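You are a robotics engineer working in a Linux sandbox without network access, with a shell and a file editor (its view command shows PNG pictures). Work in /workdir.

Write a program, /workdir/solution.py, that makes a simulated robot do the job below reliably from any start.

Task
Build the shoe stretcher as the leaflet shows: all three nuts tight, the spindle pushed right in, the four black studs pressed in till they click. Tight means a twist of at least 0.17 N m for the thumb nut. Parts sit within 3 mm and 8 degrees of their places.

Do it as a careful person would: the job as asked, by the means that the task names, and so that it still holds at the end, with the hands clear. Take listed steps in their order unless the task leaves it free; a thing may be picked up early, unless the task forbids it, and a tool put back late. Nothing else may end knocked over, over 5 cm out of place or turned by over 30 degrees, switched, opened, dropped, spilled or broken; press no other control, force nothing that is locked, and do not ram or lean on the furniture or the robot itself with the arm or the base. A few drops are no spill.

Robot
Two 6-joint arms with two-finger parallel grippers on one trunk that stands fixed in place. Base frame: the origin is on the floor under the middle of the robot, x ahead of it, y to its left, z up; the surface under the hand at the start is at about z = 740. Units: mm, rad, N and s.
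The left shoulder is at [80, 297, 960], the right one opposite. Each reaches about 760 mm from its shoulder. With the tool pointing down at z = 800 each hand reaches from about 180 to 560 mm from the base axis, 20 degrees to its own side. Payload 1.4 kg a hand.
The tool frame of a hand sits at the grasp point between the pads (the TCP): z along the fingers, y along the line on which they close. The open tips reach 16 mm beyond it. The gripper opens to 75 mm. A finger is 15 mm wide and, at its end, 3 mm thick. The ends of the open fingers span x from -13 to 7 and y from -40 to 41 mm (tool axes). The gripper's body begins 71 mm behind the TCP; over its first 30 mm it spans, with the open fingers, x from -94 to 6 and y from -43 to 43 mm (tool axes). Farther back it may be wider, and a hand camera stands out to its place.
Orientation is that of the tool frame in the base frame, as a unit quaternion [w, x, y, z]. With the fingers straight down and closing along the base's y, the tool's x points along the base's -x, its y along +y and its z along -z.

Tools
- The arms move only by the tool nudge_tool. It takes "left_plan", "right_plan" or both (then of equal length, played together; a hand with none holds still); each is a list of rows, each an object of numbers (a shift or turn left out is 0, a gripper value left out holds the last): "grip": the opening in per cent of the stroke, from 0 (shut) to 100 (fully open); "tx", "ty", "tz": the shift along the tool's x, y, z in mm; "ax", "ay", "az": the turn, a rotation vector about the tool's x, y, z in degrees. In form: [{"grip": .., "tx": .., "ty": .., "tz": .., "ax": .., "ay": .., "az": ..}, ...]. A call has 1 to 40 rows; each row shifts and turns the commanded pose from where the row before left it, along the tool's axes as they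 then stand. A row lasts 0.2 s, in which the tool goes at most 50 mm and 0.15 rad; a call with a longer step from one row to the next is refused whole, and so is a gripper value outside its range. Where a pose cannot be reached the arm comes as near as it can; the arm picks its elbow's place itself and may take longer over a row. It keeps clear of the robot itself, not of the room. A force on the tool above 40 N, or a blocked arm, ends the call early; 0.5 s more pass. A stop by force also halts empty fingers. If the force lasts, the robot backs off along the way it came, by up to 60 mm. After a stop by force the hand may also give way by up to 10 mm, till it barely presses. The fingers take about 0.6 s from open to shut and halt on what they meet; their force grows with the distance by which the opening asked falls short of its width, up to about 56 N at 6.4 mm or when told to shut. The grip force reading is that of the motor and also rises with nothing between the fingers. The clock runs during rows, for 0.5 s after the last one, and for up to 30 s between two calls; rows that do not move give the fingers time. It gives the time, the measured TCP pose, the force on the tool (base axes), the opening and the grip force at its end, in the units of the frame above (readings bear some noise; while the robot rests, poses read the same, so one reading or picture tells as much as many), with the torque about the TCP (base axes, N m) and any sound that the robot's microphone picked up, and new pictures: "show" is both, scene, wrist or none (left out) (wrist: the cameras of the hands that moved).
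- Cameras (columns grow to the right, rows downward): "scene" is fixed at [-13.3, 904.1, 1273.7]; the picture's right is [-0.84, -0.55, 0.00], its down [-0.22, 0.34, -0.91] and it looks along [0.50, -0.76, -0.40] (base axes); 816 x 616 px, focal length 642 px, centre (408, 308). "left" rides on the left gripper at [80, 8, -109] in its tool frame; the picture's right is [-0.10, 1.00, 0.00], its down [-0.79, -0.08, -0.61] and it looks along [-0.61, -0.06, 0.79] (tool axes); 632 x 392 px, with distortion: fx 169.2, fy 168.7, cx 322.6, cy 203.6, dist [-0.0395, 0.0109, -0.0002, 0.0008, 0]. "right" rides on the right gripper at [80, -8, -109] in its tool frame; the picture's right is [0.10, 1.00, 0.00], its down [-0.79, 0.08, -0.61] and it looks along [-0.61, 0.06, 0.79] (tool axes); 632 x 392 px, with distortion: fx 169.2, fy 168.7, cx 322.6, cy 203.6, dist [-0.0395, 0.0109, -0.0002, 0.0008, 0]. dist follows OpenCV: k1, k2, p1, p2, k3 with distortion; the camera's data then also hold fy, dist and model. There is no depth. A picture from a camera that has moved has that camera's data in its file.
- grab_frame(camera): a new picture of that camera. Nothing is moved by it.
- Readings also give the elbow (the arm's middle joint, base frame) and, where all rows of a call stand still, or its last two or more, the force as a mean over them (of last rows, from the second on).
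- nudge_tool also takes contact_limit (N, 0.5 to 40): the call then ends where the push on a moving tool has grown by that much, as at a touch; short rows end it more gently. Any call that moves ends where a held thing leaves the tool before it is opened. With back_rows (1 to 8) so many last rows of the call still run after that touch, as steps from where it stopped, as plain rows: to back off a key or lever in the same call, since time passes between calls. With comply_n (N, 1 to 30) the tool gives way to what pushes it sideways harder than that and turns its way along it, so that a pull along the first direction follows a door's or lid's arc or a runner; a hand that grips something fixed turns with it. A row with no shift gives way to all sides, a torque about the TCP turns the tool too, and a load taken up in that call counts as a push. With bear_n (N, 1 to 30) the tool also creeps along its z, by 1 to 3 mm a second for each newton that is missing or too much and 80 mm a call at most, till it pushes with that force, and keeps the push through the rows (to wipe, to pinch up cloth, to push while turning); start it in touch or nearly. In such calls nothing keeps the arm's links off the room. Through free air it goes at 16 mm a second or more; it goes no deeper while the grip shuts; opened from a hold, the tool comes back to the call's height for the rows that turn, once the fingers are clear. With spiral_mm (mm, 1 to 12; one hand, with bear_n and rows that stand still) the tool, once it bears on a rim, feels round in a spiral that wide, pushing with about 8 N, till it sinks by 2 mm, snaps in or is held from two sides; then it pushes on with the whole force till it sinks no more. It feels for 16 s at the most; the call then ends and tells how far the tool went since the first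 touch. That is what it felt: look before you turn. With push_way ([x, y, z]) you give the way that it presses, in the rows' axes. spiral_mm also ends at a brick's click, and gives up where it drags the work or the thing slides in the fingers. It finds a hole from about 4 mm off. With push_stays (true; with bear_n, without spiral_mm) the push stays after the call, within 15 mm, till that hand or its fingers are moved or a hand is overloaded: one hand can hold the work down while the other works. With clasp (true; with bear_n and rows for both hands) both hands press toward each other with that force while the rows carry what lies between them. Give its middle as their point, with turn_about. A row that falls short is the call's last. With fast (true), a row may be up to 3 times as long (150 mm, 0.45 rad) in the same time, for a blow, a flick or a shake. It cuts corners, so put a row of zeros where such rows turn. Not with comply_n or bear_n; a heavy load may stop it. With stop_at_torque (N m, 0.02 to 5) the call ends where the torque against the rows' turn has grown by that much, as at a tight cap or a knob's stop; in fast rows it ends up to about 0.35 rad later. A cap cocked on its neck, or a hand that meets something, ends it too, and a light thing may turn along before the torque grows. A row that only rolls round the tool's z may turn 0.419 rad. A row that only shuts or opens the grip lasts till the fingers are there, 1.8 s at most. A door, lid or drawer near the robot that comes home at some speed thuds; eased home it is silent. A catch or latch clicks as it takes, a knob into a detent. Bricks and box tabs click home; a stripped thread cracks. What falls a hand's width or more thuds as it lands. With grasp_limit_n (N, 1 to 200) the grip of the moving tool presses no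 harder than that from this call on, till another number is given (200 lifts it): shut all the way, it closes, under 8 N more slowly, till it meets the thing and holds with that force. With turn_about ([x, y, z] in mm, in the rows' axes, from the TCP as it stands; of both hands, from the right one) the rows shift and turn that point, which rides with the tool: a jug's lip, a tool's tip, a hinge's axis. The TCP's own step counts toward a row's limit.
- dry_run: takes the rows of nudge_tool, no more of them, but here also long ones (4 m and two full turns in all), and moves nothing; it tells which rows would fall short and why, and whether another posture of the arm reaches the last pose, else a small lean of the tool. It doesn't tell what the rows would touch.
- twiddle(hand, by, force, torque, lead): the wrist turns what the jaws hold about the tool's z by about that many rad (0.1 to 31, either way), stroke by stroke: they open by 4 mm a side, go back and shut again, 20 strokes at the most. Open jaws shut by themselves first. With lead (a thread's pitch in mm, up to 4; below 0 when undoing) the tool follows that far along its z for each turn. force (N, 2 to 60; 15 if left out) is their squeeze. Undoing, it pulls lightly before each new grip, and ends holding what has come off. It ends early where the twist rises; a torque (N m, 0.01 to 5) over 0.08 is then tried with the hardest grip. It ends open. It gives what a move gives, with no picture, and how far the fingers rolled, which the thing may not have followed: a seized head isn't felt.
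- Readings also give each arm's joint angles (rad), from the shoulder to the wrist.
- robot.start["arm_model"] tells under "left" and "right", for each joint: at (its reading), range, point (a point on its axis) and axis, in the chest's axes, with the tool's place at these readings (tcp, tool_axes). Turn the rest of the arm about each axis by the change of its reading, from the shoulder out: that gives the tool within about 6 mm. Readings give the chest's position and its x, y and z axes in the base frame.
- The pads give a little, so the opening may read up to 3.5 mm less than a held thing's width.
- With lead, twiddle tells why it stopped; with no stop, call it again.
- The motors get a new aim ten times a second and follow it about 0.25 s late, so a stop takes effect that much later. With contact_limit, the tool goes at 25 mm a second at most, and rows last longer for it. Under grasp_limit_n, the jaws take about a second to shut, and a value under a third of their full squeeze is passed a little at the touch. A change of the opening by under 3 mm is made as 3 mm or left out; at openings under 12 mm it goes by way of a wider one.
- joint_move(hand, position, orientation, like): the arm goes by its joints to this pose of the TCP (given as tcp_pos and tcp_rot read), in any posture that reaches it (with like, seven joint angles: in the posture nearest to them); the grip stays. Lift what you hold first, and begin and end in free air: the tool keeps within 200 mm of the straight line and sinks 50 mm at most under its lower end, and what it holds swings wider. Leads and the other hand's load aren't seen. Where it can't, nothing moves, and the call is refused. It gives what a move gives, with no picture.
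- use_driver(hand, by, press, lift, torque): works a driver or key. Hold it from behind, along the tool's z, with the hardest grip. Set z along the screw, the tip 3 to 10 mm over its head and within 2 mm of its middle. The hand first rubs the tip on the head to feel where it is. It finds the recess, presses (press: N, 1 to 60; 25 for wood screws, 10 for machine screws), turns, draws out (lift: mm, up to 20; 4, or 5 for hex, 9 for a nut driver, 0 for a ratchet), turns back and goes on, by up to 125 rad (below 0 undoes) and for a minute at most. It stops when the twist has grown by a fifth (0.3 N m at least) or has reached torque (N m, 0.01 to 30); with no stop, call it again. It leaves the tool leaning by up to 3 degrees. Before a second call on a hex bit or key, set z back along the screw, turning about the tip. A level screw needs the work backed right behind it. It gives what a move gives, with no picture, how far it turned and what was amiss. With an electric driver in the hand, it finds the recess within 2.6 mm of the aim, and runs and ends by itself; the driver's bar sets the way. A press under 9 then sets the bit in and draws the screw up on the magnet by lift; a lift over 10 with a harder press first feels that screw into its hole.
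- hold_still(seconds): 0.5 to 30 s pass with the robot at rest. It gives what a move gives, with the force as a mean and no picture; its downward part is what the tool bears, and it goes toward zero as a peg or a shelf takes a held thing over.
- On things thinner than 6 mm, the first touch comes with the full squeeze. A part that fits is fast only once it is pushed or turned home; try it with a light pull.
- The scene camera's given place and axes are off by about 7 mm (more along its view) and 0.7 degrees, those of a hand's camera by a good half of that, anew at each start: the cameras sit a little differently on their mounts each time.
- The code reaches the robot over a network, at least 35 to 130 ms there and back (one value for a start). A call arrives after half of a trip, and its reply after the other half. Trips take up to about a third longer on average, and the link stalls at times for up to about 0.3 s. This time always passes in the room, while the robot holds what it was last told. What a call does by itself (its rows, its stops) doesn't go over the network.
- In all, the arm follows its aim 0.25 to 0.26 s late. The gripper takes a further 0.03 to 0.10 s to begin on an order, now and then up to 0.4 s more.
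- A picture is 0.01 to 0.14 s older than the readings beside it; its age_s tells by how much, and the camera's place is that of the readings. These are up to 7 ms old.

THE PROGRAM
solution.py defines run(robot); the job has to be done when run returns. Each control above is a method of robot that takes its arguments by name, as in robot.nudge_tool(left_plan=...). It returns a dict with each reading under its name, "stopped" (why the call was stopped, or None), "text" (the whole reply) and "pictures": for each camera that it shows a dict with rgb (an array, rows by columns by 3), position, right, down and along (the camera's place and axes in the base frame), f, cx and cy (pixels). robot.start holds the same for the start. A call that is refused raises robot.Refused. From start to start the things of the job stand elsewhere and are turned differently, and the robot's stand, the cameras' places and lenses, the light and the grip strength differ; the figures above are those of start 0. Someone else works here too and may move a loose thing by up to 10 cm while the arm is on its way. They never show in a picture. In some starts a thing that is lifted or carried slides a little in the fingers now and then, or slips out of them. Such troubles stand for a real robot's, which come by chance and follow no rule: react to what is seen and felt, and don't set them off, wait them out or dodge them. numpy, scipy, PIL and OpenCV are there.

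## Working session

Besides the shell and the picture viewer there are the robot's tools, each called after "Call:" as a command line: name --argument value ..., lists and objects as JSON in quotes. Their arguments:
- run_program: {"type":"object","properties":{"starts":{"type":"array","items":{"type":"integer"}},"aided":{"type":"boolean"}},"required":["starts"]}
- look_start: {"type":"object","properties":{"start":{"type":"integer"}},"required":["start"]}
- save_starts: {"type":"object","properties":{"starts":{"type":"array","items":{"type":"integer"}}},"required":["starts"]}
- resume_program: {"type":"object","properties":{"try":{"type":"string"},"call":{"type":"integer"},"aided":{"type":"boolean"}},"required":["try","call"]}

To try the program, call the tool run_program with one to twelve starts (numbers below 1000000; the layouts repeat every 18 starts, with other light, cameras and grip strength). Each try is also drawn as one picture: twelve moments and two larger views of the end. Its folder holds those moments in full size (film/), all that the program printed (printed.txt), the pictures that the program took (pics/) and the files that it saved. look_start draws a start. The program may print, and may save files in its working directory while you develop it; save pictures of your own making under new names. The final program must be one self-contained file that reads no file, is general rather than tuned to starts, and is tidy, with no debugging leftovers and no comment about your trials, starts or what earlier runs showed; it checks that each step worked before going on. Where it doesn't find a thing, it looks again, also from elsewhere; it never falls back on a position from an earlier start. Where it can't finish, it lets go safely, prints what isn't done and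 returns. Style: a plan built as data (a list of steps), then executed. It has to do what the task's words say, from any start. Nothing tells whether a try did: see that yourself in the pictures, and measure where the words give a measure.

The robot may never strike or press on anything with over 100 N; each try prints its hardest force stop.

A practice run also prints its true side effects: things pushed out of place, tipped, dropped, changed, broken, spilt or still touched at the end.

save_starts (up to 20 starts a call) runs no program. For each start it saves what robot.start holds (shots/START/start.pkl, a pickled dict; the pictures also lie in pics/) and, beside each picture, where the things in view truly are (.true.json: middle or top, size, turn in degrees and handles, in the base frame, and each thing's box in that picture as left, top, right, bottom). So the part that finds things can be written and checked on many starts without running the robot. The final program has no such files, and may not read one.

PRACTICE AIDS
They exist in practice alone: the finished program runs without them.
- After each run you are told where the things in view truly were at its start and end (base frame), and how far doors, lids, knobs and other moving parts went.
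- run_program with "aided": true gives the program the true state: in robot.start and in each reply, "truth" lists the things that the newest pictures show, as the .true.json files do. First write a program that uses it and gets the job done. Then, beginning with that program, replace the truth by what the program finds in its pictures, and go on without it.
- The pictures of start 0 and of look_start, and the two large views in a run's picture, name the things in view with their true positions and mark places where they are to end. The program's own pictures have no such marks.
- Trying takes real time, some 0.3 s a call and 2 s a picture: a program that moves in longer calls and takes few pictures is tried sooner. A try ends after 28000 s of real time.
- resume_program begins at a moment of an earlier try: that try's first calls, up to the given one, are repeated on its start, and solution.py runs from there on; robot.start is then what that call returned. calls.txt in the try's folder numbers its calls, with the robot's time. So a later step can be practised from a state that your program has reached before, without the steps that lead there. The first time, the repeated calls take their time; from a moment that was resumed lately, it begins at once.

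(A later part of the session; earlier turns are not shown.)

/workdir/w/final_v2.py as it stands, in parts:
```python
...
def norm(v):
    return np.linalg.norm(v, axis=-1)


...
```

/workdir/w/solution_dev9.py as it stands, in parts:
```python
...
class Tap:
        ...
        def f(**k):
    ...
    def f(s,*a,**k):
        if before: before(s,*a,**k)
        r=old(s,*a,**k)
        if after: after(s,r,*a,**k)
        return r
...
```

Call:
run_program --starts '[200,201,202,203,204,205,206,207,208,209,210,211]'

```text
start 200: the program ran to its end; ended at 1300 s after 743 calls; force stops 0; side effects: none; picture: runs/036_start200/film.png
truly, at the start (base frame, mm): stretcher frame middle [317.0, -83.0, 766.0], turned -145.0 degrees; left toe block middle [466.0, -279.0, 758.0], turned -94.0 degrees; right toe block middle [398.0, -293.0, 758.0], turned -94.0 degrees; brass bearing middle [231.0, 43.0, 755.0], turned -143.0 degrees; wedge middle [252.0, 250.0, 760.0], turned 16.0 degrees; heel block middle [307.0, 354.0, 757.0], turned -64.0 degrees; link plate middle [412.0, 89.0, 760.0], turned 7.0 degrees; spindle middle [463.0, 175.0, 764.0], turned -83.0 degrees; pressure stud middle [199.0, -232.0, 758.0], turned -66.0 degrees; pressure stud middle [214.0, -265.0, 758.0], turned -66.0 degrees; pressure stud middle [228.0, -298.0, 758.0], turned -66.0 degrees; pressure stud middle [243.0, -330.0, 758.0], turned -66.0 degrees; thumb nut middle [329.0, -205.0, 747.0], turned -92.0 degrees; thumb nut middle [337.0, -253.0, 747.0], turned -27.0 degrees; thumb nut middle [332.0, -363.0, 747.0], turned -6.0 degrees; plug block middle [221.0, -281.0, 747.0], turned -66.0 degrees
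truly, at the end (base frame, mm): stretcher frame middle [299.0, 12.0, 766.0], turned -85.0 degrees; left toe block middle [327.0, -67.0, 762.0], turned -85.0 degrees; right toe block middle [285.0, -70.0, 762.0], turned -85.0 degrees; brass bearing middle [301.0, -16.0, 759.0], turned 94.0 degrees; wedge middle [305.0, -60.0, 764.0], turned -86.0 degrees; heel block middle [291.0, 103.0, 761.0], turned -85.0 degrees; link plate middle [301.0, -15.0, 777.0], turned 95.0 degrees; spindle middle [295.0, 57.0, 758.0], turned -85.0 degrees; pressure stud middle [281.0, -63.0, 783.0], turned 19.0 degrees; pressure stud middle [330.0, -58.0, 783.0], turned 111.0 degrees; pressure stud middle [293.0, -102.0, 779.0], turned 94.0 degrees; pressure stud middle [324.0, -99.0, 779.0], turned 33.0 degrees; thumb nut middle [277.0, -17.0, 786.0], turned -171.0 degrees; thumb nut middle [325.0, -13.0, 786.0], turned -92.0 degrees; thumb nut middle [304.0, 102.0, 785.0], turned -53.0 degrees; plug block middle [218.0, -278.0, 747.0], turned -60.0 degrees
Done: look over the table.
Done: lay the frame.
Done: fit the right toe block.
Done: fit the left toe block.
Done: fit the wedge.
Done: fit the bearing.
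Done: slide the bearing home.
Setback (fit the heel block): the heel did not go in.
Setback (fit the heel block): the frame has been moved.
Done: fit the heel block.
Done: fit the link plate.
Done: tighten the right nut.
Done: tighten the left nut.
Done: tighten the heel nut.
Done: push the spindle in.
Done: press the rear stud into the right toe block.
Done: press the rear stud into the left toe block.
Done: press the front stud into the right toe block.
Done: press the front stud into the left toe block.

start 201: the program ran to its end; ended at 973 s after 545 calls; force stops 0; side effects: none; picture: runs/036_start201/film.png
truly, at the start (base frame, mm): stretcher frame middle [490.0, -87.0, 766.0], turned 83.0 degrees; left toe block middle [539.0, -315.0, 758.0], turned -98.0 degrees; right toe block middle [444.0, -319.0, 758.0], turned -85.0 degrees; brass bearing middle [610.0, 103.0, 755.0], turned -146.0 degrees; wedge middle [355.0, 139.0, 760.0], turned 167.0 degrees; heel block middle [254.0, -126.0, 757.0], turned -125.0 degrees; link plate middle [511.0, 202.0, 760.0], turned 8.0 degrees; spindle middle [560.0, 289.0, 764.0], turned -82.0 degrees; pressure stud middle [244.0, -221.0, 758.0], turned -83.0 degrees; pressure stud middle [248.0, -256.0, 758.0], turned -83.0 degrees; pressure stud middle [252.0, -292.0, 758.0], turned -83.0 degrees; pressure stud middle [257.0, -328.0, 758.0], turned -83.0 degrees; thumb nut middle [416.0, -94.0, 747.0], turned -160.0 degrees; thumb nut middle [356.0, -281.0, 747.0], turned 121.0 degrees; thumb nut middle [360.0, -331.0, 747.0], turned -148.0 degrees; plug block middle [250.0, -274.0, 747.0], turned -83.0 degrees
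truly, at the end (base frame, mm): stretcher frame middle [328.0, -82.0, 766.0], turned -76.0 degrees; left toe block middle [369.0, -155.0, 762.0], turned -76.0 degrees; right toe block middle [327.0, -165.0, 762.0], turned -76.0 degrees; brass bearing middle [335.0, -108.0, 759.0], turned 103.0 degrees; wedge middle [346.0, -152.0, 764.0], turned -76.0 degrees; heel block middle [306.0, 7.0, 761.0], turned -76.0 degrees; link plate middle [335.0, -108.0, 777.0], turned 104.0 degrees; spindle middle [317.0, -37.0, 758.0], turned -76.0 degrees; pressure stud middle [321.0, -158.0, 783.0], turned -61.0 degrees; pressure stud middle [370.0, -146.0, 783.0], turned 14.0 degrees; pressure stud middle [340.0, -195.0, 779.0], turned 104.0 degrees; pressure stud middle [371.0, -187.0, 779.0], turned -62.0 degrees; thumb nut middle [312.0, -114.0, 786.0], turned -176.0 degrees; thumb nut middle [358.0, -102.0, 786.0], turned 90.0 degrees; thumb nut middle [320.0, 9.0, 785.0], turned -15.0 degrees; plug block middle [248.0, -274.0, 747.0], turned -83.0 degrees
Done: look over the table.
Done: lay the frame.
Done: fit the right toe block.
Done: fit the left toe block.
Done: fit the wedge.
Done: fit the bearing.
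Done: slide the bearing home.
Done: fit the heel block.
Done: fit the link plate.
Done: tighten the right nut.
Done: tighten the left nut.
Done: tighten the heel nut.
Done: push the spindle in.
Done: press the rear stud into the right toe block.
Done: press the rear stud into the left toe block.
Done: press the front stud into the right toe block.
Done: press the front stud into the left toe block.

start 202: the program ran to its end; ended at 1007 s after 567 calls; force stops 0; side effects: none; picture: runs/036_start202/film.png
truly, at the start (base frame, mm): stretcher frame middle [455.0, -56.0, 766.0], turned -8.0 degrees; left toe block middle [612.0, -354.0, 758.0], turned -127.0 degrees; right toe block middle [500.0, -205.0, 758.0], turned -104.0 degrees; brass bearing middle [316.0, 305.0, 755.0], turned -38.0 degrees; wedge middle [427.0, 73.0, 760.0], turned 17.0 degrees; heel block middle [419.0, 398.0, 757.0], turned 160.0 degrees; link plate middle [560.0, 147.0, 760.0], turned 9.0 degrees; spindle middle [608.0, 235.0, 764.0], turned -81.0 degrees; pressure stud middle [298.0, -223.0, 758.0], turned -95.0 degrees; pressure stud middle [295.0, -259.0, 758.0], turned -95.0 degrees; pressure stud middle [292.0, -295.0, 758.0], turned -95.0 degrees; pressure stud middle [288.0, -330.0, 758.0], turned -95.0 degrees; thumb nut middle [422.0, -211.0, 747.0], turned -46.0 degrees; thumb nut middle [366.0, -246.0, 747.0], turned 168.0 degrees; thumb nut middle [356.0, -339.0, 747.0], turned 147.0 degrees; plug block middle [293.0, -277.0, 747.0], turned -95.0 degrees
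truly, at the end (base frame, mm): stretcher frame middle [324.0, 3.0, 766.0], turned -94.0 degrees; left toe block middle [341.0, -78.0, 762.0], turned -94.0 degrees; right toe block middle [298.0, -75.0, 762.0], turned -94.0 degrees; brass bearing middle [323.0, -24.0, 759.0], turned -94.0 degrees; wedge middle [321.0, -68.0, 764.0], turned -94.0 degrees; heel block middle [330.0, 95.0, 761.0], turned -93.0 degrees; link plate middle [323.0, -23.0, 777.0], turned 86.0 degrees; spindle middle [327.0, 49.0, 758.0], turned -93.0 degrees; pressure stud middle [295.0, -67.0, 783.0], turned 131.0 degrees; pressure stud middle [345.0, -70.0, 783.0], turned -168.0 degrees; pressure stud middle [302.0, -108.0, 779.0], turned 147.0 degrees; pressure stud middle [334.0, -110.0, 779.0], turned 131.0 degrees; thumb nut middle [299.0, -22.0, 786.0], turned -108.0 degrees; thumb nut middle [347.0, -25.0, 786.0], turned 105.0 degrees; thumb nut middle [343.0, 92.0, 785.0], turned -92.0 degrees; plug block middle [292.0, -277.0, 747.0], turned -95.0 degrees
Done: look over the table.
Done: lay the frame.
Done: fit the right toe block.
Done: fit the left toe block.
Done: fit the wedge.
Done: fit the bearing.
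Done: slide the bearing home.
Done: fit the heel block.
Done: fit the link plate.
Done: tighten the right nut.
Done: tighten the left nut.
Done: tighten the heel nut.
Done: push the spindle in.
Done: press the rear stud into the right toe block.
Done: press the rear stud into the left toe block.
Done: press the front stud into the right toe block.
Done: press the front stud into the left toe block.

start 203: the program ran to its end; ended at 1345 s after 707 calls; force stops 0; side effects: none; picture: runs/036_start203/film.png
truly, at the start (base frame, mm): stretcher frame middle [557.0, -126.0, 766.0], turned 47.0 degrees; left toe block middle [616.0, -358.0, 758.0], turned -94.0 degrees; right toe block middle [498.0, -361.0, 758.0], turned -107.0 degrees; brass bearing middle [653.0, 147.0, 755.0], turned -141.0 degrees; wedge middle [683.0, 309.0, 760.0], turned 178.0 degrees; heel block middle [317.0, 33.0, 757.0], turned -33.0 degrees; link plate middle [526.0, 125.0, 760.0], turned 0.0 degrees; spindle middle [586.0, 204.0, 764.0], turned -90.0 degrees; pressure stud middle [340.0, -242.0, 758.0], turned -91.0 degrees; pressure stud middle [339.0, -278.0, 758.0], turned -91.0 degrees; pressure stud middle [339.0, -314.0, 758.0], turned -91.0 degrees; pressure stud middle [338.0, -350.0, 758.0], turned -91.0 degrees; thumb nut middle [315.0, -129.0, 747.0], turned -78.0 degrees; thumb nut middle [521.0, -261.0, 747.0], turned -80.0 degrees; thumb nut middle [397.0, -379.0, 747.0], turned -102.0 degrees; black plug middle [312.0, -648.0, 746.0], turned -90.0 degrees
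truly, at the end (base frame, mm): stretcher frame middle [412.0, 11.0, 766.0], turned -93.0 degrees; left toe block middle [429.0, -71.0, 762.0], turned -93.0 degrees; right toe block middle [386.0, -69.0, 762.0], turned -93.0 degrees; brass bearing middle [410.0, -17.0, 759.0], turned -93.0 degrees; wedge middle [408.0, -61.0, 764.0], turned -93.0 degrees; heel block middle [417.0, 103.0, 761.0], turned -93.0 degrees; link plate middle [410.0, -16.0, 777.0], turned 87.0 degrees; spindle middle [414.0, 57.0, 758.0], turned -93.0 degrees; pressure stud middle [383.0, -60.0, 783.0], turned 139.0 degrees; pressure stud middle [433.0, -63.0, 783.0], turned 118.0 degrees; pressure stud middle [390.0, -101.0, 779.0], turned 177.0 degrees; pressure stud middle [422.0, -103.0, 779.0], turned -169.0 degrees; thumb nut middle [386.0, -15.0, 786.0], turned 81.0 degrees; thumb nut middle [434.0, -18.0, 786.0], turned -25.0 degrees; thumb nut middle [430.0, 100.0, 785.0], turned 27.0 degrees; plug block middle [336.0, -297.0, 747.0], turned -90.0 degrees
Done: look over the table.
Done: lay the frame.
Done: fit the right toe block.
Done: fit the left toe block.
Done: fit the wedge.
Done: fit the bearing.
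Done: slide the bearing home.
Done: fit the heel block.
Done: fit the link plate.
Done: tighten the right nut.
Setback (tighten the left nut): the nut did not go in.
Done: tighten the left nut.
Setback (tighten the heel nut): the nut did not go in.
Done: tighten the heel nut.
Done: push the spindle in.
Done: press the rear stud into the right toe block.
Done: press the rear stud into the left toe block.
Done: press the front stud into the right toe block.
Done: press the front stud into the left toe block.

start 204: the program ran to its end; ended at 1315 s after 741 calls; force stops 0; side effects: none; picture: runs/036_start204/film.png
truly, at the start (base frame, mm): stretcher frame middle [461.0, 3.0, 766.0], turned 123.0 degrees; left toe block middle [561.0, -212.0, 758.0], turned -68.0 degrees; right toe block middle [426.0, -194.0, 758.0], turned -77.0 degrees; brass bearing middle [318.0, 16.0, 755.0], turned 46.0 degrees; wedge middle [283.0, 298.0, 760.0], turned 121.0 degrees; heel block middle [364.0, 222.0, 757.0], turned 110.0 degrees; link plate middle [502.0, 293.0, 760.0], turned 8.0 degrees; spindle middle [552.0, 379.0, 764.0], turned -82.0 degrees; pressure stud middle [242.0, -156.0, 758.0], turned -94.0 degrees; pressure stud middle [240.0, -192.0, 758.0], turned -94.0 degrees; pressure stud middle [238.0, -228.0, 758.0], turned -94.0 degrees; pressure stud middle [235.0, -264.0, 758.0], turned -94.0 degrees; thumb nut middle [254.0, -78.0, 747.0], turned -112.0 degrees; thumb nut middle [352.0, -148.0, 747.0], turned -157.0 degrees; thumb nut middle [469.0, -382.0, 747.0], turned 157.0 degrees; plug block middle [239.0, -210.0, 747.0], turned -94.0 degrees
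truly, at the end (base frame, mm): stretcher frame middle [396.0, 60.0, 766.0], turned -77.0 degrees; left toe block middle [435.0, -13.0, 762.0], turned -77.0 degrees; right toe block middle [393.0, -23.0, 762.0], turned -77.0 degrees; brass bearing middle [402.0, 34.0, 759.0], turned 103.0 degrees; wedge middle [412.0, -10.0, 764.0], turned -77.0 degrees; heel block middle [375.0, 150.0, 761.0], turned -77.0 degrees; link plate middle [402.0, 34.0, 777.0], turned 103.0 degrees; spindle middle [386.0, 106.0, 758.0], turned -77.0 degrees; pressure stud middle [388.0, -16.0, 783.0], turned -47.0 degrees; pressure stud middle [436.0, -5.0, 783.0], turned -76.0 degrees; pressure stud middle [405.0, -53.0, 779.0], turned 179.0 degrees; pressure stud middle [437.0, -46.0, 779.0], turned 118.0 degrees; thumb nut middle [378.0, 29.0, 786.0], turned 132.0 degrees; thumb nut middle [425.0, 39.0, 786.0], turned 145.0 degrees; thumb nut middle [389.0, 151.0, 785.0], turned -17.0 degrees; plug block middle [237.0, -211.0, 747.0], turned -94.0 degrees
Done: look over the table.
Done: lay the frame.
Done: fit the right toe block.
Setback (fit the left toe block): the left toe did not go in.
Setback (fit the left toe block): the left toe did not go in.
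Done: fit the left toe block.
Done: fit the wedge.
Done: fit the bearing.
Done: slide the bearing home.
Done: fit the heel block.
Done: fit the link plate.
Done: tighten the right nut.
Done: tighten the left nut.
Done: tighten the heel nut.
Done: push the spindle in.
Done: press the rear stud into the right toe block.
Done: press the rear stud into the left toe block.
Done: press the front stud into the right toe block.
Done: press the front stud into the left toe block.

start 205: the program ran to its end; ended at 1133 s after 596 calls; force stops 0; side effects: none; picture: runs/036_start205/film.png
truly, at the start (base frame, mm): stretcher frame middle [461.0, -177.0, 766.0], turned -177.0 degrees; left toe block middle [657.0, -302.0, 758.0], turned -91.0 degrees; right toe block middle [565.0, -386.0, 758.0], turned -87.0 degrees; brass bearing middle [763.0, 200.0, 755.0], turned -20.0 degrees; wedge middle [385.0, 340.0, 760.0], turned 176.0 degrees; heel block middle [561.0, -92.0, 757.0], turned 165.0 degrees; link plate middle [496.0, 68.0, 760.0], turned 9.0 degrees; spindle middle [544.0, 156.0, 764.0], turned -81.0 degrees; pressure stud middle [376.0, -353.0, 758.0], turned -90.0 degrees; pressure stud middle [375.0, -389.0, 758.0], turned -90.0 degrees; pressure stud middle [375.0, -425.0, 758.0], turned -90.0 degrees; pressure stud middle [375.0, -461.0, 758.0], turned -90.0 degrees; thumb nut middle [538.0, -283.0, 747.0], turned -149.0 degrees; thumb nut middle [371.0, -242.0, 747.0], turned -93.0 degrees; thumb nut middle [479.0, -417.0, 747.0], turned -117.0 degrees; plug block middle [375.0, -407.0, 747.0], turned -90.0 degrees
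truly, at the end (base frame, mm): stretcher frame middle [371.0, -33.0, 766.0], turned -79.0 degrees; left toe block middle [407.0, -108.0, 762.0], turned -79.0 degrees; right toe block middle [365.0, -116.0, 762.0], turned -79.0 degrees; brass bearing middle [375.0, -60.0, 759.0], turned 100.0 degrees; wedge middle [384.0, -104.0, 764.0], turned -80.0 degrees; heel block middle [353.0, 57.0, 761.0], turned -79.0 degrees; link plate middle [375.0, -59.0, 777.0], turned 101.0 degrees; spindle middle [362.0, 12.0, 758.0], turned -79.0 degrees; pressure stud middle [360.0, -109.0, 783.0], turned 131.0 degrees; pressure stud middle [409.0, -99.0, 783.0], turned -48.0 degrees; pressure stud middle [377.0, -146.0, 779.0], turned -64.0 degrees; pressure stud middle [408.0, -140.0, 779.0], turned -50.0 degrees; thumb nut middle [399.0, -55.0, 786.0], turned -131.0 degrees; thumb nut middle [352.0, -64.0, 786.0], turned -157.0 degrees; thumb nut middle [367.0, 58.0, 785.0], turned 164.0 degrees; plug block middle [372.0, -406.0, 747.0], turned -90.0 degrees
Done: look over the table.
Done: lay the frame.
Done: fit the right toe block.
Done: fit the left toe block.
Done: fit the wedge.
Done: fit the bearing.
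Done: slide the bearing home.
Done: fit the heel block.
Done: fit the link plate.
Done: tighten the right nut.
Done: tighten the left nut.
Done: tighten the heel nut.
Done: push the spindle in.
Done: press the rear stud into the right toe block.
Done: press the rear stud into the left toe block.
Done: press the front stud into the right toe block.
Done: press the front stud into the left toe block.

start 206: the program ran to its end; ended at 1229 s after 664 calls; force stops 0; side effects: none; picture: runs/036_start206/film.png
truly, at the start (base frame, mm): stretcher frame middle [545.0, 51.0, 766.0], turned 105.0 degrees; left toe block middle [721.0, -158.0, 758.0], turned -66.0 degrees; right toe block middle [587.0, -254.0, 758.0], turned -74.0 degrees; brass bearing middle [437.0, 97.0, 755.0], turned 12.0 degrees; wedge middle [484.0, 262.0, 760.0], turned 172.0 degrees; heel block middle [422.0, -10.0, 757.0], turned 87.0 degrees; link plate middle [613.0, 263.0, 760.0], turned -25.0 degrees; spindle middle [703.0, 309.0, 764.0], turned -115.0 degrees; pressure stud middle [408.0, -144.0, 758.0], turned -77.0 degrees; pressure stud middle [416.0, -179.0, 758.0], turned -77.0 degrees; pressure stud middle [424.0, -214.0, 758.0], turned -77.0 degrees; pressure stud middle [432.0, -249.0, 758.0], turned -77.0 degrees; thumb nut middle [603.0, -128.0, 747.0], turned 72.0 degrees; thumb nut middle [450.0, -310.0, 747.0], turned -164.0 degrees; thumb nut middle [557.0, -434.0, 747.0], turned 139.0 degrees; black plug middle [412.0, -598.0, 746.0], turned -90.0 degrees
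truly, at the end (base frame, mm): stretcher frame middle [406.0, 76.0, 766.0], turned -86.0 degrees; left toe block middle [432.0, -2.0, 762.0], turned -86.0 degrees; right toe block middle [390.0, -6.0, 762.0], turned -86.0 degrees; brass bearing middle [407.0, 49.0, 759.0], turned -86.0 degrees; wedge middle [410.0, 5.0, 764.0], turned -86.0 degrees; heel block middle [399.0, 168.0, 761.0], turned -86.0 degrees; link plate middle [407.0, 49.0, 777.0], turned -86.0 degrees; spindle middle [403.0, 122.0, 758.0], turned -86.0 degrees; pressure stud middle [385.0, 2.0, 783.0], turned 140.0 degrees; pressure stud middle [435.0, 6.0, 783.0], turned -41.0 degrees; pressure stud middle [397.0, -37.0, 779.0], turned -70.0 degrees; pressure stud middle [429.0, -35.0, 779.0], turned 124.0 degrees; thumb nut middle [384.0, 47.0, 786.0], turned -18.0 degrees; thumb nut middle [432.0, 51.0, 786.0], turned -48.0 degrees; thumb nut middle [413.0, 167.0, 785.0], turned 105.0 degrees; plug block middle [417.0, -197.0, 747.0], turned -77.0 degrees
Done: look over the table.
Done: lay the frame.
Done: fit the right toe block.
Done: fit the left toe block.
Done: fit the wedge.
Done: fit the bearing.
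Done: slide the bearing home.
Done: fit the heel block.
Done: fit the link plate.
Done: tighten the right nut.
Done: tighten the left nut.
Done: tighten the heel nut.
Done: push the spindle in.
Done: press the rear stud into the right toe block.
Done: press the rear stud into the left toe block.
Done: press the front stud into the right toe block.
Done: press the front stud into the left toe block.

start 207: the program ran to its end; ended at 1076 s after 614 calls; force stops 0; side effects: none; picture: runs/036_start207/film.png
truly, at the start (base frame, mm): stretcher frame middle [550.0, -10.0, 766.0], turned 8.0 degrees; left toe block middle [624.0, -219.0, 758.0], turned -113.0 degrees; right toe block middle [527.0, -296.0, 758.0], turned -80.0 degrees; brass bearing middle [399.0, 140.0, 755.0], turned -179.0 degrees; wedge middle [349.0, 88.0, 760.0], turned 130.0 degrees; heel block middle [385.0, 262.0, 757.0], turned -131.0 degrees; link plate middle [603.0, 250.0, 760.0], turned 18.0 degrees; spindle middle [637.0, 344.0, 764.0], turned -72.0 degrees; pressure stud middle [358.0, -175.0, 758.0], turned -76.0 degrees; pressure stud middle [367.0, -210.0, 758.0], turned -76.0 degrees; pressure stud middle [376.0, -245.0, 758.0], turned -76.0 degrees; pressure stud middle [385.0, -279.0, 758.0], turned -76.0 degrees; thumb nut middle [487.0, -95.0, 747.0], turned 56.0 degrees; thumb nut middle [530.0, -172.0, 747.0], turned -86.0 degrees; thumb nut middle [436.0, -337.0, 747.0], turned -82.0 degrees; plug block middle [371.0, -227.0, 747.0], turned -76.0 degrees
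truly, at the end (base frame, mm): stretcher frame middle [363.0, 30.0, 766.0], turned -86.0 degrees; left toe block middle [391.0, -49.0, 762.0], turned -86.0 degrees; right toe block middle [348.0, -52.0, 762.0], turned -86.0 degrees; brass bearing middle [365.0, 3.0, 759.0], turned 94.0 degrees; wedge middle [369.0, -42.0, 764.0], turned -86.0 degrees; heel block middle [356.0, 122.0, 761.0], turned -85.0 degrees; link plate middle [365.0, 3.0, 777.0], turned -85.0 degrees; spindle middle [360.0, 76.0, 758.0], turned -86.0 degrees; pressure stud middle [344.0, -44.0, 783.0], turned -131.0 degrees; pressure stud middle [394.0, -40.0, 783.0], turned -176.0 degrees; pressure stud middle [356.0, -83.0, 779.0], turned 154.0 degrees; pressure stud middle [388.0, -81.0, 779.0], turned 154.0 degrees; thumb nut middle [341.0, 1.0, 786.0], turned -97.0 degrees; thumb nut middle [389.0, 5.0, 786.0], turned -122.0 degrees; thumb nut middle [370.0, 121.0, 785.0], turned -96.0 degrees; plug block middle [368.0, -228.0, 747.0], turned -76.0 degrees
Done: look over the table.
Done: lay the frame.
Done: fit the right toe block.
Done: fit the left toe block.
Done: fit the wedge.
Done: fit the bearing.
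Done: slide the bearing home.
Done: fit the heel block.
Done: fit the link plate.
Done: tighten the right nut.
Done: tighten the left nut.
Done: tighten the heel nut.
Done: push the spindle in.
Done: press the rear stud into the right toe block.
Done: press the rear stud into the left toe block.
Done: press the front stud into the right toe block.
Done: press the front stud into the left toe block.

start 208: the program ran to its end; ended at 1276 s after 692 calls; force stops 0; side effects: none; picture: runs/036_start208/film.png
truly, at the start (base frame, mm): stretcher frame middle [500.0, 65.0, 766.0], turned 56.0 degrees; left toe block middle [578.0, -276.0, 758.0], turned -90.0 degrees; right toe block middle [510.0, -284.0, 758.0], turned -90.0 degrees; brass bearing middle [337.0, 227.0, 755.0], turned 73.0 degrees; wedge middle [331.0, 77.0, 760.0], turned 8.0 degrees; heel block middle [384.0, 377.0, 757.0], turned 3.0 degrees; link plate middle [506.0, 250.0, 760.0], turned -4.0 degrees; spindle middle [572.0, 325.0, 764.0], turned -94.0 degrees; pressure stud middle [305.0, -184.0, 758.0], turned -89.0 degrees; pressure stud middle [306.0, -220.0, 758.0], turned -89.0 degrees; pressure stud middle [306.0, -256.0, 758.0], turned -89.0 degrees; pressure stud middle [307.0, -292.0, 758.0], turned -89.0 degrees; thumb nut middle [386.0, -129.0, 747.0], turned -72.0 degrees; thumb nut middle [397.0, -325.0, 747.0], turned 113.0 degrees; thumb nut middle [511.0, -421.0, 747.0], turned -6.0 degrees; plug block middle [306.0, -238.0, 747.0], turned -89.0 degrees
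truly, at the end (base frame, mm): stretcher frame middle [393.0, 52.0, 766.0], turned -91.0 degrees; left toe block middle [413.0, -29.0, 762.0], turned -91.0 degrees; right toe block middle [370.0, -28.0, 762.0], turned -92.0 degrees; wedge middle [392.0, -20.0, 764.0], turned -92.0 degrees; heel block middle [396.0, 144.0, 761.0], turned -92.0 degrees; link plate middle [393.0, 25.0, 777.0], turned 88.0 degrees; spindle middle [395.0, 98.0, 758.0], turned -92.0 degrees; pressure stud middle [366.0, -20.0, 783.0], turned 149.0 degrees; pressure stud middle [417.0, -21.0, 783.0], turned -92.0 degrees; pressure stud middle [374.0, -60.0, 779.0], turned -121.0 degrees; pressure stud middle [407.0, -61.0, 779.0], turned -122.0 degrees; thumb nut middle [369.0, 25.0, 786.0], turned -107.0 degrees; thumb nut middle [417.0, 24.0, 786.0], turned -49.0 degrees; thumb nut middle [409.0, 141.0, 785.0], turned 26.0 degrees; plug block middle [303.0, -239.0, 747.0], turned -90.0 degrees; spindle board middle [506.0, 320.0, 753.0], turned -100.0 degrees
Done: look over the table.
Done: lay the frame.
Done: fit the right toe block.
Done: fit the left toe block.
Done: fit the wedge.
Done: fit the bearing.
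Done: slide the bearing home.
Done: fit the heel block.
Done: fit the link plate.
Done: tighten the right nut.
Done: tighten the left nut.
Done: tighten the heel nut.
Setback (push the spindle in): the spindle slipped out.
Setback (push the spindle in): the spindle did not go into the heel block.
Done: push the spindle in.
Done: press the rear stud into the right toe block.
Done: press the rear stud into the left toe block.
Done: press the front stud into the right toe block.
Done: press the front stud into the left toe block.

start 209: the program ran to its end; ended at 1218 s after 675 calls; force stops 0; side effects: none; picture: runs/036_start209/film.png
truly, at the start (base frame, mm): stretcher frame middle [495.0, -68.0, 766.0], turned 2.0 degrees; left toe block middle [638.0, -241.0, 758.0], turned -110.0 degrees; right toe block middle [544.0, -229.0, 758.0], turned -95.0 degrees; brass bearing middle [489.0, 132.0, 755.0], turned -95.0 degrees; wedge middle [450.0, 329.0, 760.0], turned 128.0 degrees; heel block middle [664.0, 142.0, 757.0], turned 64.0 degrees; link plate middle [592.0, 309.0, 760.0], turned -3.0 degrees; spindle middle [658.0, 385.0, 764.0], turned -93.0 degrees; pressure stud middle [343.0, -172.0, 758.0], turned -79.0 degrees; pressure stud middle [349.0, -207.0, 758.0], turned -79.0 degrees; pressure stud middle [356.0, -243.0, 758.0], turned -79.0 degrees; pressure stud middle [363.0, -278.0, 758.0], turned -79.0 degrees; thumb nut middle [433.0, -160.0, 747.0], turned -57.0 degrees; thumb nut middle [483.0, -177.0, 747.0], turned 154.0 degrees; thumb nut middle [430.0, -372.0, 747.0], turned 37.0 degrees; plug block middle [353.0, -225.0, 747.0], turned -79.0 degrees
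truly, at the end (base frame, mm): stretcher frame middle [367.0, 40.0, 766.0], turned -92.0 degrees; left toe block middle [386.0, -41.0, 762.0], turned -92.0 degrees; right toe block middle [343.0, -40.0, 762.0], turned -92.0 degrees; brass bearing middle [366.0, 12.0, 759.0], turned -92.0 degrees; wedge middle [364.0, -32.0, 764.0], turned -92.0 degrees; heel block middle [370.0, 132.0, 761.0], turned -92.0 degrees; link plate middle [365.0, 13.0, 777.0], turned -92.0 degrees; spindle middle [368.0, 86.0, 758.0], turned -92.0 degrees; pressure stud middle [340.0, -32.0, 783.0], turned 132.0 degrees; pressure stud middle [389.0, -33.0, 783.0], turned -47.0 degrees; pressure stud middle [347.0, -72.0, 779.0], turned -47.0 degrees; pressure stud middle [379.0, -73.0, 779.0], turned 117.0 degrees; thumb nut middle [342.0, 14.0, 786.0], turned 178.0 degrees; thumb nut middle [383.0, 129.0, 785.0], turned -123.0 degrees; thumb nut middle [390.0, 12.0, 786.0], turned -110.0 degrees; plug block middle [348.0, -227.0, 747.0], turned -79.0 degrees
Done: look over the table.
Done: lay the frame.
Done: fit the right toe block.
Done: fit the left toe block.
Done: fit the wedge.
Done: fit the bearing.
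Done: slide the bearing home.
Done: fit the heel block.
Done: fit the link plate.
Done: tighten the right nut.
Done: tighten the left nut.
Done: tighten the heel nut.
Setback (push the spindle in): the spindle slipped out.
Done: push the spindle in.
Done: press the rear stud into the right toe block.
Done: press the rear stud into the left toe block.
Done: press the front stud into the right toe block.
Done: press the front stud into the left toe block.

start 210: the program ran to its end; ended at 1092 s after 608 calls; force stops 0; side effects: none; picture: runs/036_start210/film.png
truly, at the start (base frame, mm): stretcher frame middle [540.0, -91.0, 766.0], turned 117.0 degrees; left toe block middle [731.0, -337.0, 758.0], turned -106.0 degrees; right toe block middle [532.0, -331.0, 758.0], turned -82.0 degrees; brass bearing middle [343.0, 121.0, 755.0], turned -103.0 degrees; wedge middle [336.0, -33.0, 760.0], turned 41.0 degrees; heel block middle [402.0, 191.0, 757.0], turned -24.0 degrees; link plate middle [577.0, 171.0, 760.0], turned -21.0 degrees; spindle middle [663.0, 223.0, 764.0], turned -111.0 degrees; pressure stud middle [344.0, -305.0, 758.0], turned -90.0 degrees; pressure stud middle [344.0, -341.0, 758.0], turned -90.0 degrees; pressure stud middle [344.0, -377.0, 758.0], turned -90.0 degrees; pressure stud middle [344.0, -413.0, 758.0], turned -90.0 degrees; thumb nut middle [466.0, -248.0, 747.0], turned 13.0 degrees; thumb nut middle [449.0, -377.0, 747.0], turned 102.0 degrees; thumb nut middle [476.0, -453.0, 747.0], turned 56.0 degrees; plug block middle [344.0, -359.0, 747.0], turned -90.0 degrees
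truly, at the end (base frame, mm): stretcher frame middle [414.0, -12.0, 766.0], turned -95.0 degrees; left toe block middle [428.0, -94.0, 762.0], turned -95.0 degrees; right toe block middle [386.0, -90.0, 762.0], turned -95.0 degrees; brass bearing middle [411.0, -39.0, 759.0], turned -96.0 degrees; wedge middle [408.0, -84.0, 764.0], turned -96.0 degrees; heel block middle [422.0, 80.0, 761.0], turned -95.0 degrees; link plate middle [411.0, -38.0, 777.0], turned -95.0 degrees; spindle middle [418.0, 34.0, 758.0], turned -95.0 degrees; pressure stud middle [383.0, -82.0, 783.0], turned -154.0 degrees; pressure stud middle [433.0, -86.0, 783.0], turned 130.0 degrees; pressure stud middle [388.0, -122.0, 779.0], turned 41.0 degrees; pressure stud middle [420.0, -126.0, 779.0], turned -65.0 degrees; thumb nut middle [388.0, -37.0, 786.0], turned -122.0 degrees; thumb nut middle [435.0, -41.0, 786.0], turned 18.0 degrees; thumb nut middle [436.0, 76.0, 785.0], turned -136.0 degrees; plug block middle [340.0, -359.0, 747.0], turned -90.0 degrees
Done: look over the table.
Done: lay the frame.
Done: fit the right toe block.
Done: fit the left toe block.
Done: fit the wedge.
Done: fit the bearing.
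Done: slide the bearing home.
Done: fit the heel block.
Done: fit the link plate.
Done: tighten the right nut.
Done: tighten the left nut.
Done: tighten the heel nut.
Done: push the spindle in.
Done: press the rear stud into the right toe block.
Done: press the rear stud into the left toe block.
Done: press the front stud into the right toe block.
Done: press the front stud into the left toe block.

start 211: the program ran to its end; ended at 1187 s after 667 calls; force stops 0; side effects: none; picture: runs/036_start211/film.png
truly, at the start (base frame, mm): stretcher frame middle [379.0, -18.0, 766.0], turned -122.0 degrees; left toe block middle [636.0, -282.0, 758.0], turned -82.0 degrees; right toe block middle [542.0, -281.0, 758.0], turned -86.0 degrees; brass bearing middle [519.0, 39.0, 755.0], turned 56.0 degrees; wedge middle [691.0, 176.0, 760.0], turned 61.0 degrees; heel block middle [609.0, -132.0, 757.0], turned 64.0 degrees; link plate middle [560.0, 140.0, 760.0], turned -3.0 degrees; spindle middle [625.0, 216.0, 764.0], turned -93.0 degrees; pressure stud middle [375.0, -195.0, 758.0], turned -76.0 degrees; pressure stud middle [384.0, -230.0, 758.0], turned -76.0 degrees; pressure stud middle [392.0, -264.0, 758.0], turned -76.0 degrees; pressure stud middle [401.0, -299.0, 758.0], turned -76.0 degrees; thumb nut middle [528.0, -148.0, 747.0], turned -131.0 degrees; thumb nut middle [486.0, -315.0, 747.0], turned 19.0 degrees; thumb nut middle [455.0, -438.0, 747.0], turned 64.0 degrees; black plug middle [362.0, -648.0, 746.0], turned -90.0 degrees
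truly, at the end (base frame, mm): stretcher frame middle [372.0, 14.0, 766.0], turned -89.0 degrees; left toe block middle [395.0, -66.0, 762.0], turned -89.0 degrees; right toe block middle [351.0, -67.0, 762.0], turned -89.0 degrees; brass bearing middle [372.0, -13.0, 759.0], turned 91.0 degrees; wedge middle [373.0, -58.0, 764.0], turned -90.0 degrees; heel block middle [370.0, 106.0, 761.0], turned -89.0 degrees; link plate middle [372.0, -13.0, 777.0], turned -89.0 degrees; spindle middle [371.0, 60.0, 758.0], turned -89.0 degrees; pressure stud middle [348.0, -59.0, 783.0], turned -44.0 degrees; pressure stud middle [398.0, -58.0, 783.0], turned -44.0 degrees; pressure stud middle [358.0, -99.0, 779.0], turned -89.0 degrees; pressure stud middle [390.0, -98.0, 779.0], turned -14.0 degrees; thumb nut middle [348.0, -13.0, 786.0], turned 140.0 degrees; thumb nut middle [396.0, -13.0, 786.0], turned -45.0 degrees; thumb nut middle [383.0, 104.0, 785.0], turned -46.0 degrees; plug block middle [384.0, -248.0, 747.0], turned -76.0 degrees
Done: look over the table.
Done: lay the frame.
Done: fit the right toe block.
Done: fit the left toe block.
Done: fit the wedge.
Done: fit the bearing.
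Done: slide the bearing home.
Done: fit the heel block.
Done: fit the link plate.
Done: tighten the right nut.
Done: tighten the left nut.
Done: tighten the heel nut.
Done: push the spindle in.
Done: press the rear stud into the right toe block.
Done: press the rear stud into the left toe block.
Done: press the front stud into the right toe block.
Done: press the front stud into the left toe block.
```

```bash
cd /workdir; ls runs/036_start208 | head; ls runs/036_start208/pics | tail -8; ls runs/036_start208/film; cat > w/m36.py <<'E'
import numpy as np
# frame, Ltoe, Rtoe, bearing, wedge, heel, link, spindle, studs x4, nuts x3 (x, y, z[, yaw]) as reported at the end
D={
200:[(299,12,766,-85),(327,-67,762,-85),(285,-70,762,-85),(301,-16,759,94),(305,-60,764,-86),(291,103,761,-85),(301,-15,777,95),(295,57,758,-85),(281,-63,783),(330,-58,783),(293,-102,779),(324,-99,779),(277,-17,786),(325,-13,786),(304,102,785)],
201:[(328,-82,766,-76),(369,-155,762,-76),(327,-165,762,-76),(335,-108,759,103),(346,-152,764,-76),(306,7,761,-76),(335,-108,777,104),(317,-37,758,-76),(321,-158,783),(370,-146,783),(340,-195,779),(371,-187,779),(312,-114,786),(358,-102,786),(320,9,785)],
202:[(324,3,766,-94),(341,-78,762,-94),(298,-75,762,-94),(323,-24,759,-94),(321,-68,764,-94),(330,95,761,-93),(323,-23,777,86),(327,49,758,-93),(295,-67,783),(345,-70,783),(302,-108,779),(334,-110,779),(299,-22,786),(347,-25,786),(343,92,785)],
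203:[(412,11,766,-93),(429,-71,762,-93),(386,-69,762,-93),(410,-17,759,-93),(408,-61,764,-93),(417,103,761,-93),(410,-16,777,87),(414,57,758,-93),(383,-60,783),(433,-63,783),(390,-101,779),(422,-103,779),(386,-15,786),(434,-18,786),(430,100,785)],
204:[(396,60,766,-77),(435,-13,762,-77),(393,-23,762,-77),(402,34,759,103),(412,-10,764,-77),(375,150,761,-77),(402,34,777,103),(386,106,758,-77),(388,-16,783),(436,-5,783),(405,-53,779),(437,-46,779),(378,29,786),(425,39,786),(389,151,785)],
205:[(371,-33,766,-79),(407,-108,762,-79),(365,-116,762,-79),(375,-60,759,100),(384,-104,764,-80),(353,57,761,-79),(375,-59,777,101),(362,12,758,-79),(360,-109,783),(409,-99,783),(377,-146,779),(408,-140,779),(352,-64,786),(399,-55,786),(367,58,785)],
206:[(406,76,766,-86),(432,-2,762,-86),(390,-6,762,-86),(407,49,759,-86),(410,5,764,-86),(399,168,761,-86),(407,49,777,-86),(403,122,758,-86),(385,2,783),(435,6,783),(397,-37,779),(429,-35,779),(384,47,786),(432,51,786),(413,167,785)],
207:[(363,30,766,-86),(391,-49,762,-86),(348,-52,762,-86),(365,3,759,94),(369,-42,764,-86),(356,122,761,-85),(365,3,777,-85),(360,76,758,-86),(344,-44,783),(394,-40,783),(356,-83,779),(388,-81,779),(341,1,786),(389,5,786),(370,121,785)],
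208:[(393,52,766,-91),(413,-29,762,-91),(370,-28,762,-92),None,(392,-20,764,-92),(396,144,761,-92),(393,25,777,88),(395,98,758,-92),(366,-20,783),(417,-21,783),(374,-60,779),(407,-61,779),(369,25,786),(417,24,786),(409,141,785)],
209:[(367,40,766,-92),(386,-41,762,-92),(343,-40,762,-92),(366,12,759,-92),(364,-32,764,-92),(370,132,761,-92),(365,13,777,-92),(368,86,758,-92),(340,-32,783),(389,-33,783),(347,-72,779),(379,-73,779),(342,14,786),(390,12,786),(383,129,785)],
210:[(414,-12,766,-95),(428,-94,762,-95),(386,-90,762,-95),(411,-39,759,-96),(408,-84,764,-96),(422,80,761,-95),(411,-38,777,-95),(418,34,758,-95),(383,-82,783),(433,-86,783),(388,-122,779),(420,-126,779),(388,-37,786),(435,-41,786),(436,76,785)],
211:[(372,14,766,-89),(395,-66,762,-89),(351,-67,762,-89),(372,-13,759,91),(373,-58,764,-90),(370,106,761,-89),(372,-13,777,-89),(371,60,758,-89),(348,-59,783),(398,-58,783),(358,-99,779),(390,-98,779),(348,-13,786),(396,-13,786),(383,104,785)]}
N='Ltoe Rtoe bearing wedge heel link spindle s s s s n n n'.split()
W=[(80,22,762),(80,-22,762),(27,0,759),(71.5,0,764),(-92,0,761),(27,0,777),(-46,0,758),(72,-25,783),(72,25,783),(112,-16,779),(112,16,779),(27,-24,786),(27,24,786),(-90,13.5,785)]
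for s,(f,*P) in D.items():
    a=np.radians(f[3]); R=np.array([[np.cos(a),np.sin(a)],[-np.sin(a),np.cos(a)]]); e=[]
    for n,p,w in zip(N,P,W):
        if p: e.append((np.linalg.norm(np.r_[R@(np.array(p[:2])-f[:2]),p[2]]-w),abs((p[3]-f[3]+90)%180-90) if len(p)>3 else 0,n))
    print(s,'worst mm %.1f (%s)'%(max(e)[0],max(e)[2]),'worst deg',max(x[1] for x in e),'parts',len(e))
E
python w/m36.py
```

```text
calls.txt
film
film.png
pics
printed.txt
solution.py
733_right.json
733_right.png
737_right.json
737_right.png
740_right.json
740_right.png
742_right.json
742_right.png
00_0s.png
01_50s.png
02_103s.png
03_146s.png
04_203s.png
05_282s.png
06_438s.png
07_614s.png
08_764s.png
09_895s.png
10_1108s.png
11_1276s.png
200 worst mm 1.5 (Ltoe) worst deg 1 parts 14
201 worst mm 1.0 (Rtoe) worst deg 1 parts 14
202 worst mm 2.0 (wedge) worst deg 1 parts 14
203 worst mm 1.3 (s) worst deg 0 parts 14
204 worst mm 1.2 (spindle) worst deg 0 parts 14
205 worst mm 1.3 (link) worst deg 1 parts 14
206 worst mm 1.6 (Ltoe) worst deg 0 parts 14
207 worst mm 1.5 (Rtoe) worst deg 1 parts 14
208 worst mm 1.4 (heel) worst deg 1 parts 13
209 worst mm 1.1 (Rtoe) worst deg 0 parts 14
210 worst mm 1.1 (link) worst deg 1 parts 14
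211 worst mm 1.0 (n) worst deg 1 parts 14
```

View /workdir/runs/036_start208/film.png

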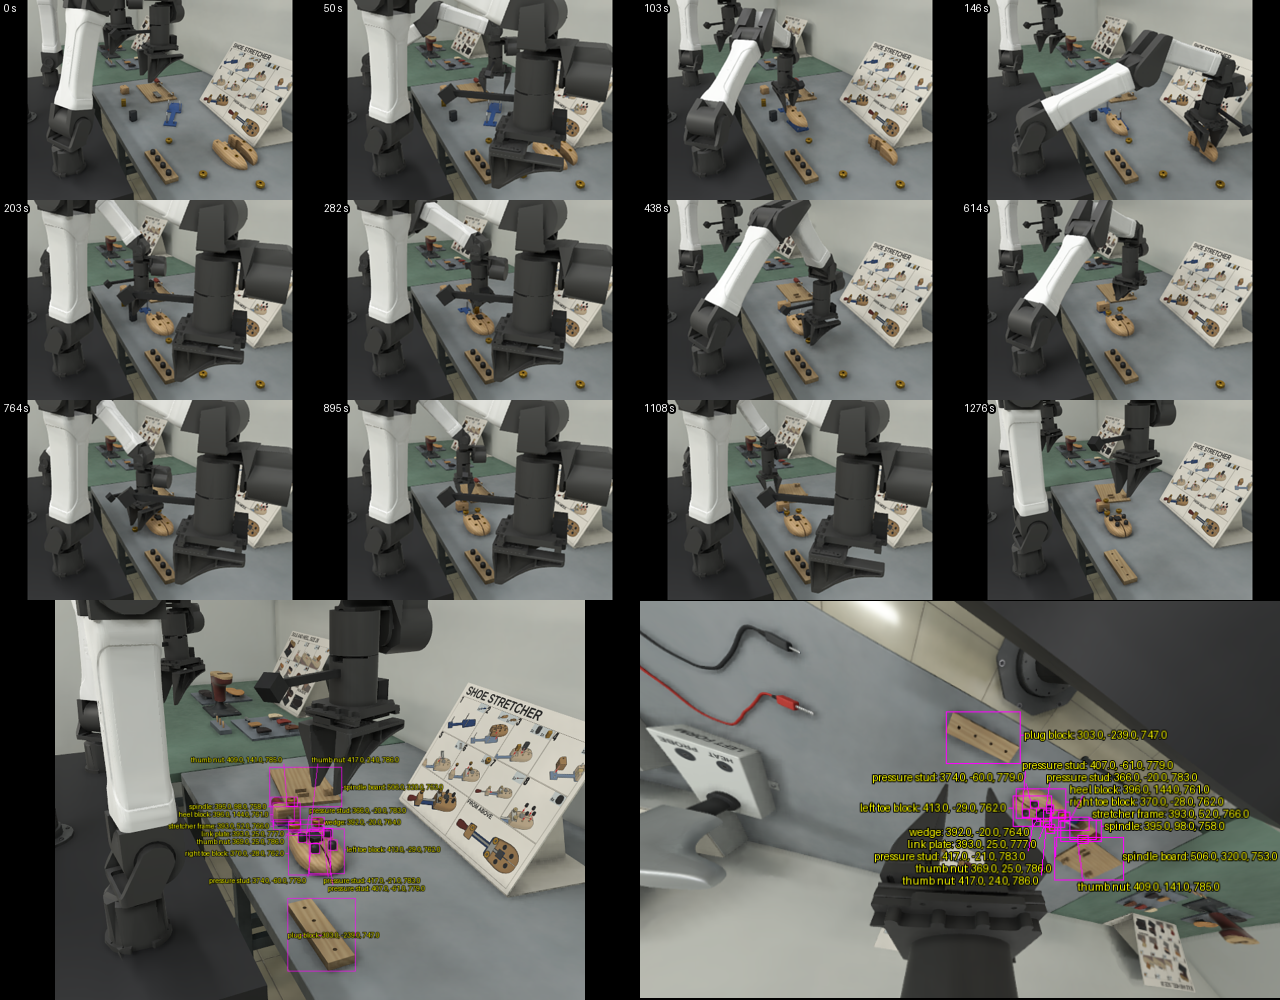

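```bash
cd /workdir; export OMP_NUM_THREADS=1 OPENBLAS_NUM_THREADS=1; cat dev/pic2.py; grep -n "^HOLDERS" -A4 solution.py; grep -n '"board"' solution.py | head -5; cat runs/036_start208/printed.txt | wc -l; head -5 runs/036_start208/calls.txt; ls runs/036_start208/pics | grep png | tr '\n' ' '; grep -n "left the tool\|heard" runs/036_start208/calls.txt | cut -c1-160 | head -20
```

```text
# usage: pic2.py run n... [-c] [-s] [-w]  (pictures from the run's pics folder)
import sys,cv2,glob,numpy as np
a=sys.argv[1:]; opt={'-c':'190,60,450,260','-s':'1.6','-w':'3'}
for k in list(opt):
    if k in a: i=a.index(k); opt[k]=a[i+1]; del a[i:i+2]
x0,y0,x1,y1=map(int,opt['-c'].split(',')); sc=float(opt['-s']); ims=[]
for n in a:
    if '_' in n: F={int(f.split('/')[-1].split('_')[0]):f for f in glob.glob(f'/workdir/runs/{n}/pics/*.png') if 'scene' not in f}; continue
    k=min(F,key=lambda m:abs(m-int(n))); im=cv2.resize(cv2.imread(F[k])[y0:y1,x0:x1],None,fx=sc,fy=sc,interpolation=cv2.INTER_CUBIC)
    cv2.putText(im,str(k),(3,18),0,.6,(0,0,255),2); ims.append(im)
w=min(int(opt['-w']),len(ims)); ims+=[ims[0]*0]*(-len(ims)%w)
cv2.imwrite('/workdir/w/a.jpg',np.vstack([np.hstack(ims[i:i+w]) for i in range(0,len(ims),w)]),[1,88])
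383:HOLDERS = {
384-    "frame": [],
385-    "board": [("link", flat(70.1, -16.8, 90, 18)), ("spindle", shift(-9, 44.4, 24))],
386-    "rack": [("stud", shift(x, 0, 8)) for x in (-54, -18, 18, 54)],
387-}
342:    "board": Shape([(box(-119.9, 119.9, -64.8, 64.8, 0, 7.2), WOOD)], step=3),
369:    "board": Look(WOOD),
385:    "board": [("link", flat(70.1, -16.8, 90, 18)), ("spindle", shift(-9, 44.4, 24))],
1632:FIXTURES, PARTS = ("leaflet", "board", "rack"), [kind for kind in LOOKS if kind not in ("board", "rack")]
19
1 3.9 s nudge_tool
2 5.9 s nudge_tool
3 6.0 s grab_frame
4 14.2 s nudge_tool
5 14.3 s grab_frame
000_left.png 000_right.png 000_scene.png 004_left.png 007_left.png 009_left.png 013_right.png 016_right.png 018_right.png 024_left.png 026_left.png 031_left.png 035_left.png 040_left.png 046_right.png 048_right.png 053_right.png 058_right.png 060_right.png 071_right.png 083_right.png 088_right.png 092_right.png 096_right.png 100_right.png 105_right.png 107_right.png 109_right.png 114_right.png 118_right.png 120_right.png 128_right.png 134_left.png 136_left.png 141_left.png 144_left.png 147_left.png 151_left.png 159_left.png 171_left.png 174_left.png 178_left.png 181_left.png 184_left.png 188_left.png 193_left.png 198_left.png 202_left.png 209_left.png 221_left.png 223_left.png 225_left.png 229_left.png 232_left.png 236_left.png 239_left.png 241_left.png 252_left.png 255_left.png 257_left.png 261_left.png 265_left.png 267_left.png 273_left.png 286_right.png 288_right.png 293_right.png 296_right.png 298_right.png 303_right.png 306_right.png 319_right.png 331_right.png 335_right.png 344_right.png 356_right.png 358_right.png 362_right.png 365_right.png 367_right.png 372_right.png 377_left.png 389_left.png 400_left.png 405_left.png 410_left.png 424_right.png 426_right.png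 430_right.png 433_right.png 437_right.png 440_left.png 443_left.png 447_left.png 450_left.png 452_left.png 457_left.png 460_left.png 472_left.png 483_left.png 488_left.png 496_left.png 507_left.png 520_left.png 522_left.png 526_left.png 533_left.png 535_left.png 538_left.png 540_left.png 542_left.png 544_left.png 548_left.png 553_right.png 555_left.png 557_right.png 559_right.png 561_right.png 563_right.png 565_right.png 568_right.png 570_right.png 572_right.png 574_right.png 576_right.png 578_right.png 580_right.png 582_right.png 584_right.png 586_right.png 588_right.png 590_right.png 592_right.png 594_right.png 603_left.png 607_left.png 610_left.png 612_left.png 616_left.png 620_right.png 622_left.png 624_right.png 626_right.png 633_left.png 636_left.png 639_left.png 641_right.png 643_right.png 645_right.png 647_right.png 649_right.png 651_right.png 653_right.png 655_right.png 657_right.png 659_right.png 661_right.png 664_right.png 667_left.png 671_right.png 673_right.png 677_right.png 681_right.png 683_right.png 691_right.png 693_right.png 697_right.png 700_right.png 702_right.png 710_right.png 712_right.png 716_right.png 720_right.png 722_right.png 731_right.png 733_right.png 737_right.png 740_right.png 742_right.png 
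```

```bash
cd /workdir; export OMP_NUM_THREADS=1 OPENBLAS_NUM_THREADS=1; python dev/pic2.py 036_start208 184 188 193 198 202 223 225 229 232 255 257 261 -c 170,30,470,250 -s 1.5 -w 3; python - <<'E'
import numpy as np
a=np.radians(-94); R=np.array([[np.cos(a),-np.sin(a)],[np.sin(a),np.cos(a)]])
b=np.array([506,250])-R@np.array([70.1,-16.8]); print('board at start',b,'moved',np.linalg.norm(b-(506,320)))
E
```

```text
board at start [527.64900485 318.75733116] moved 21.684640577982137
```

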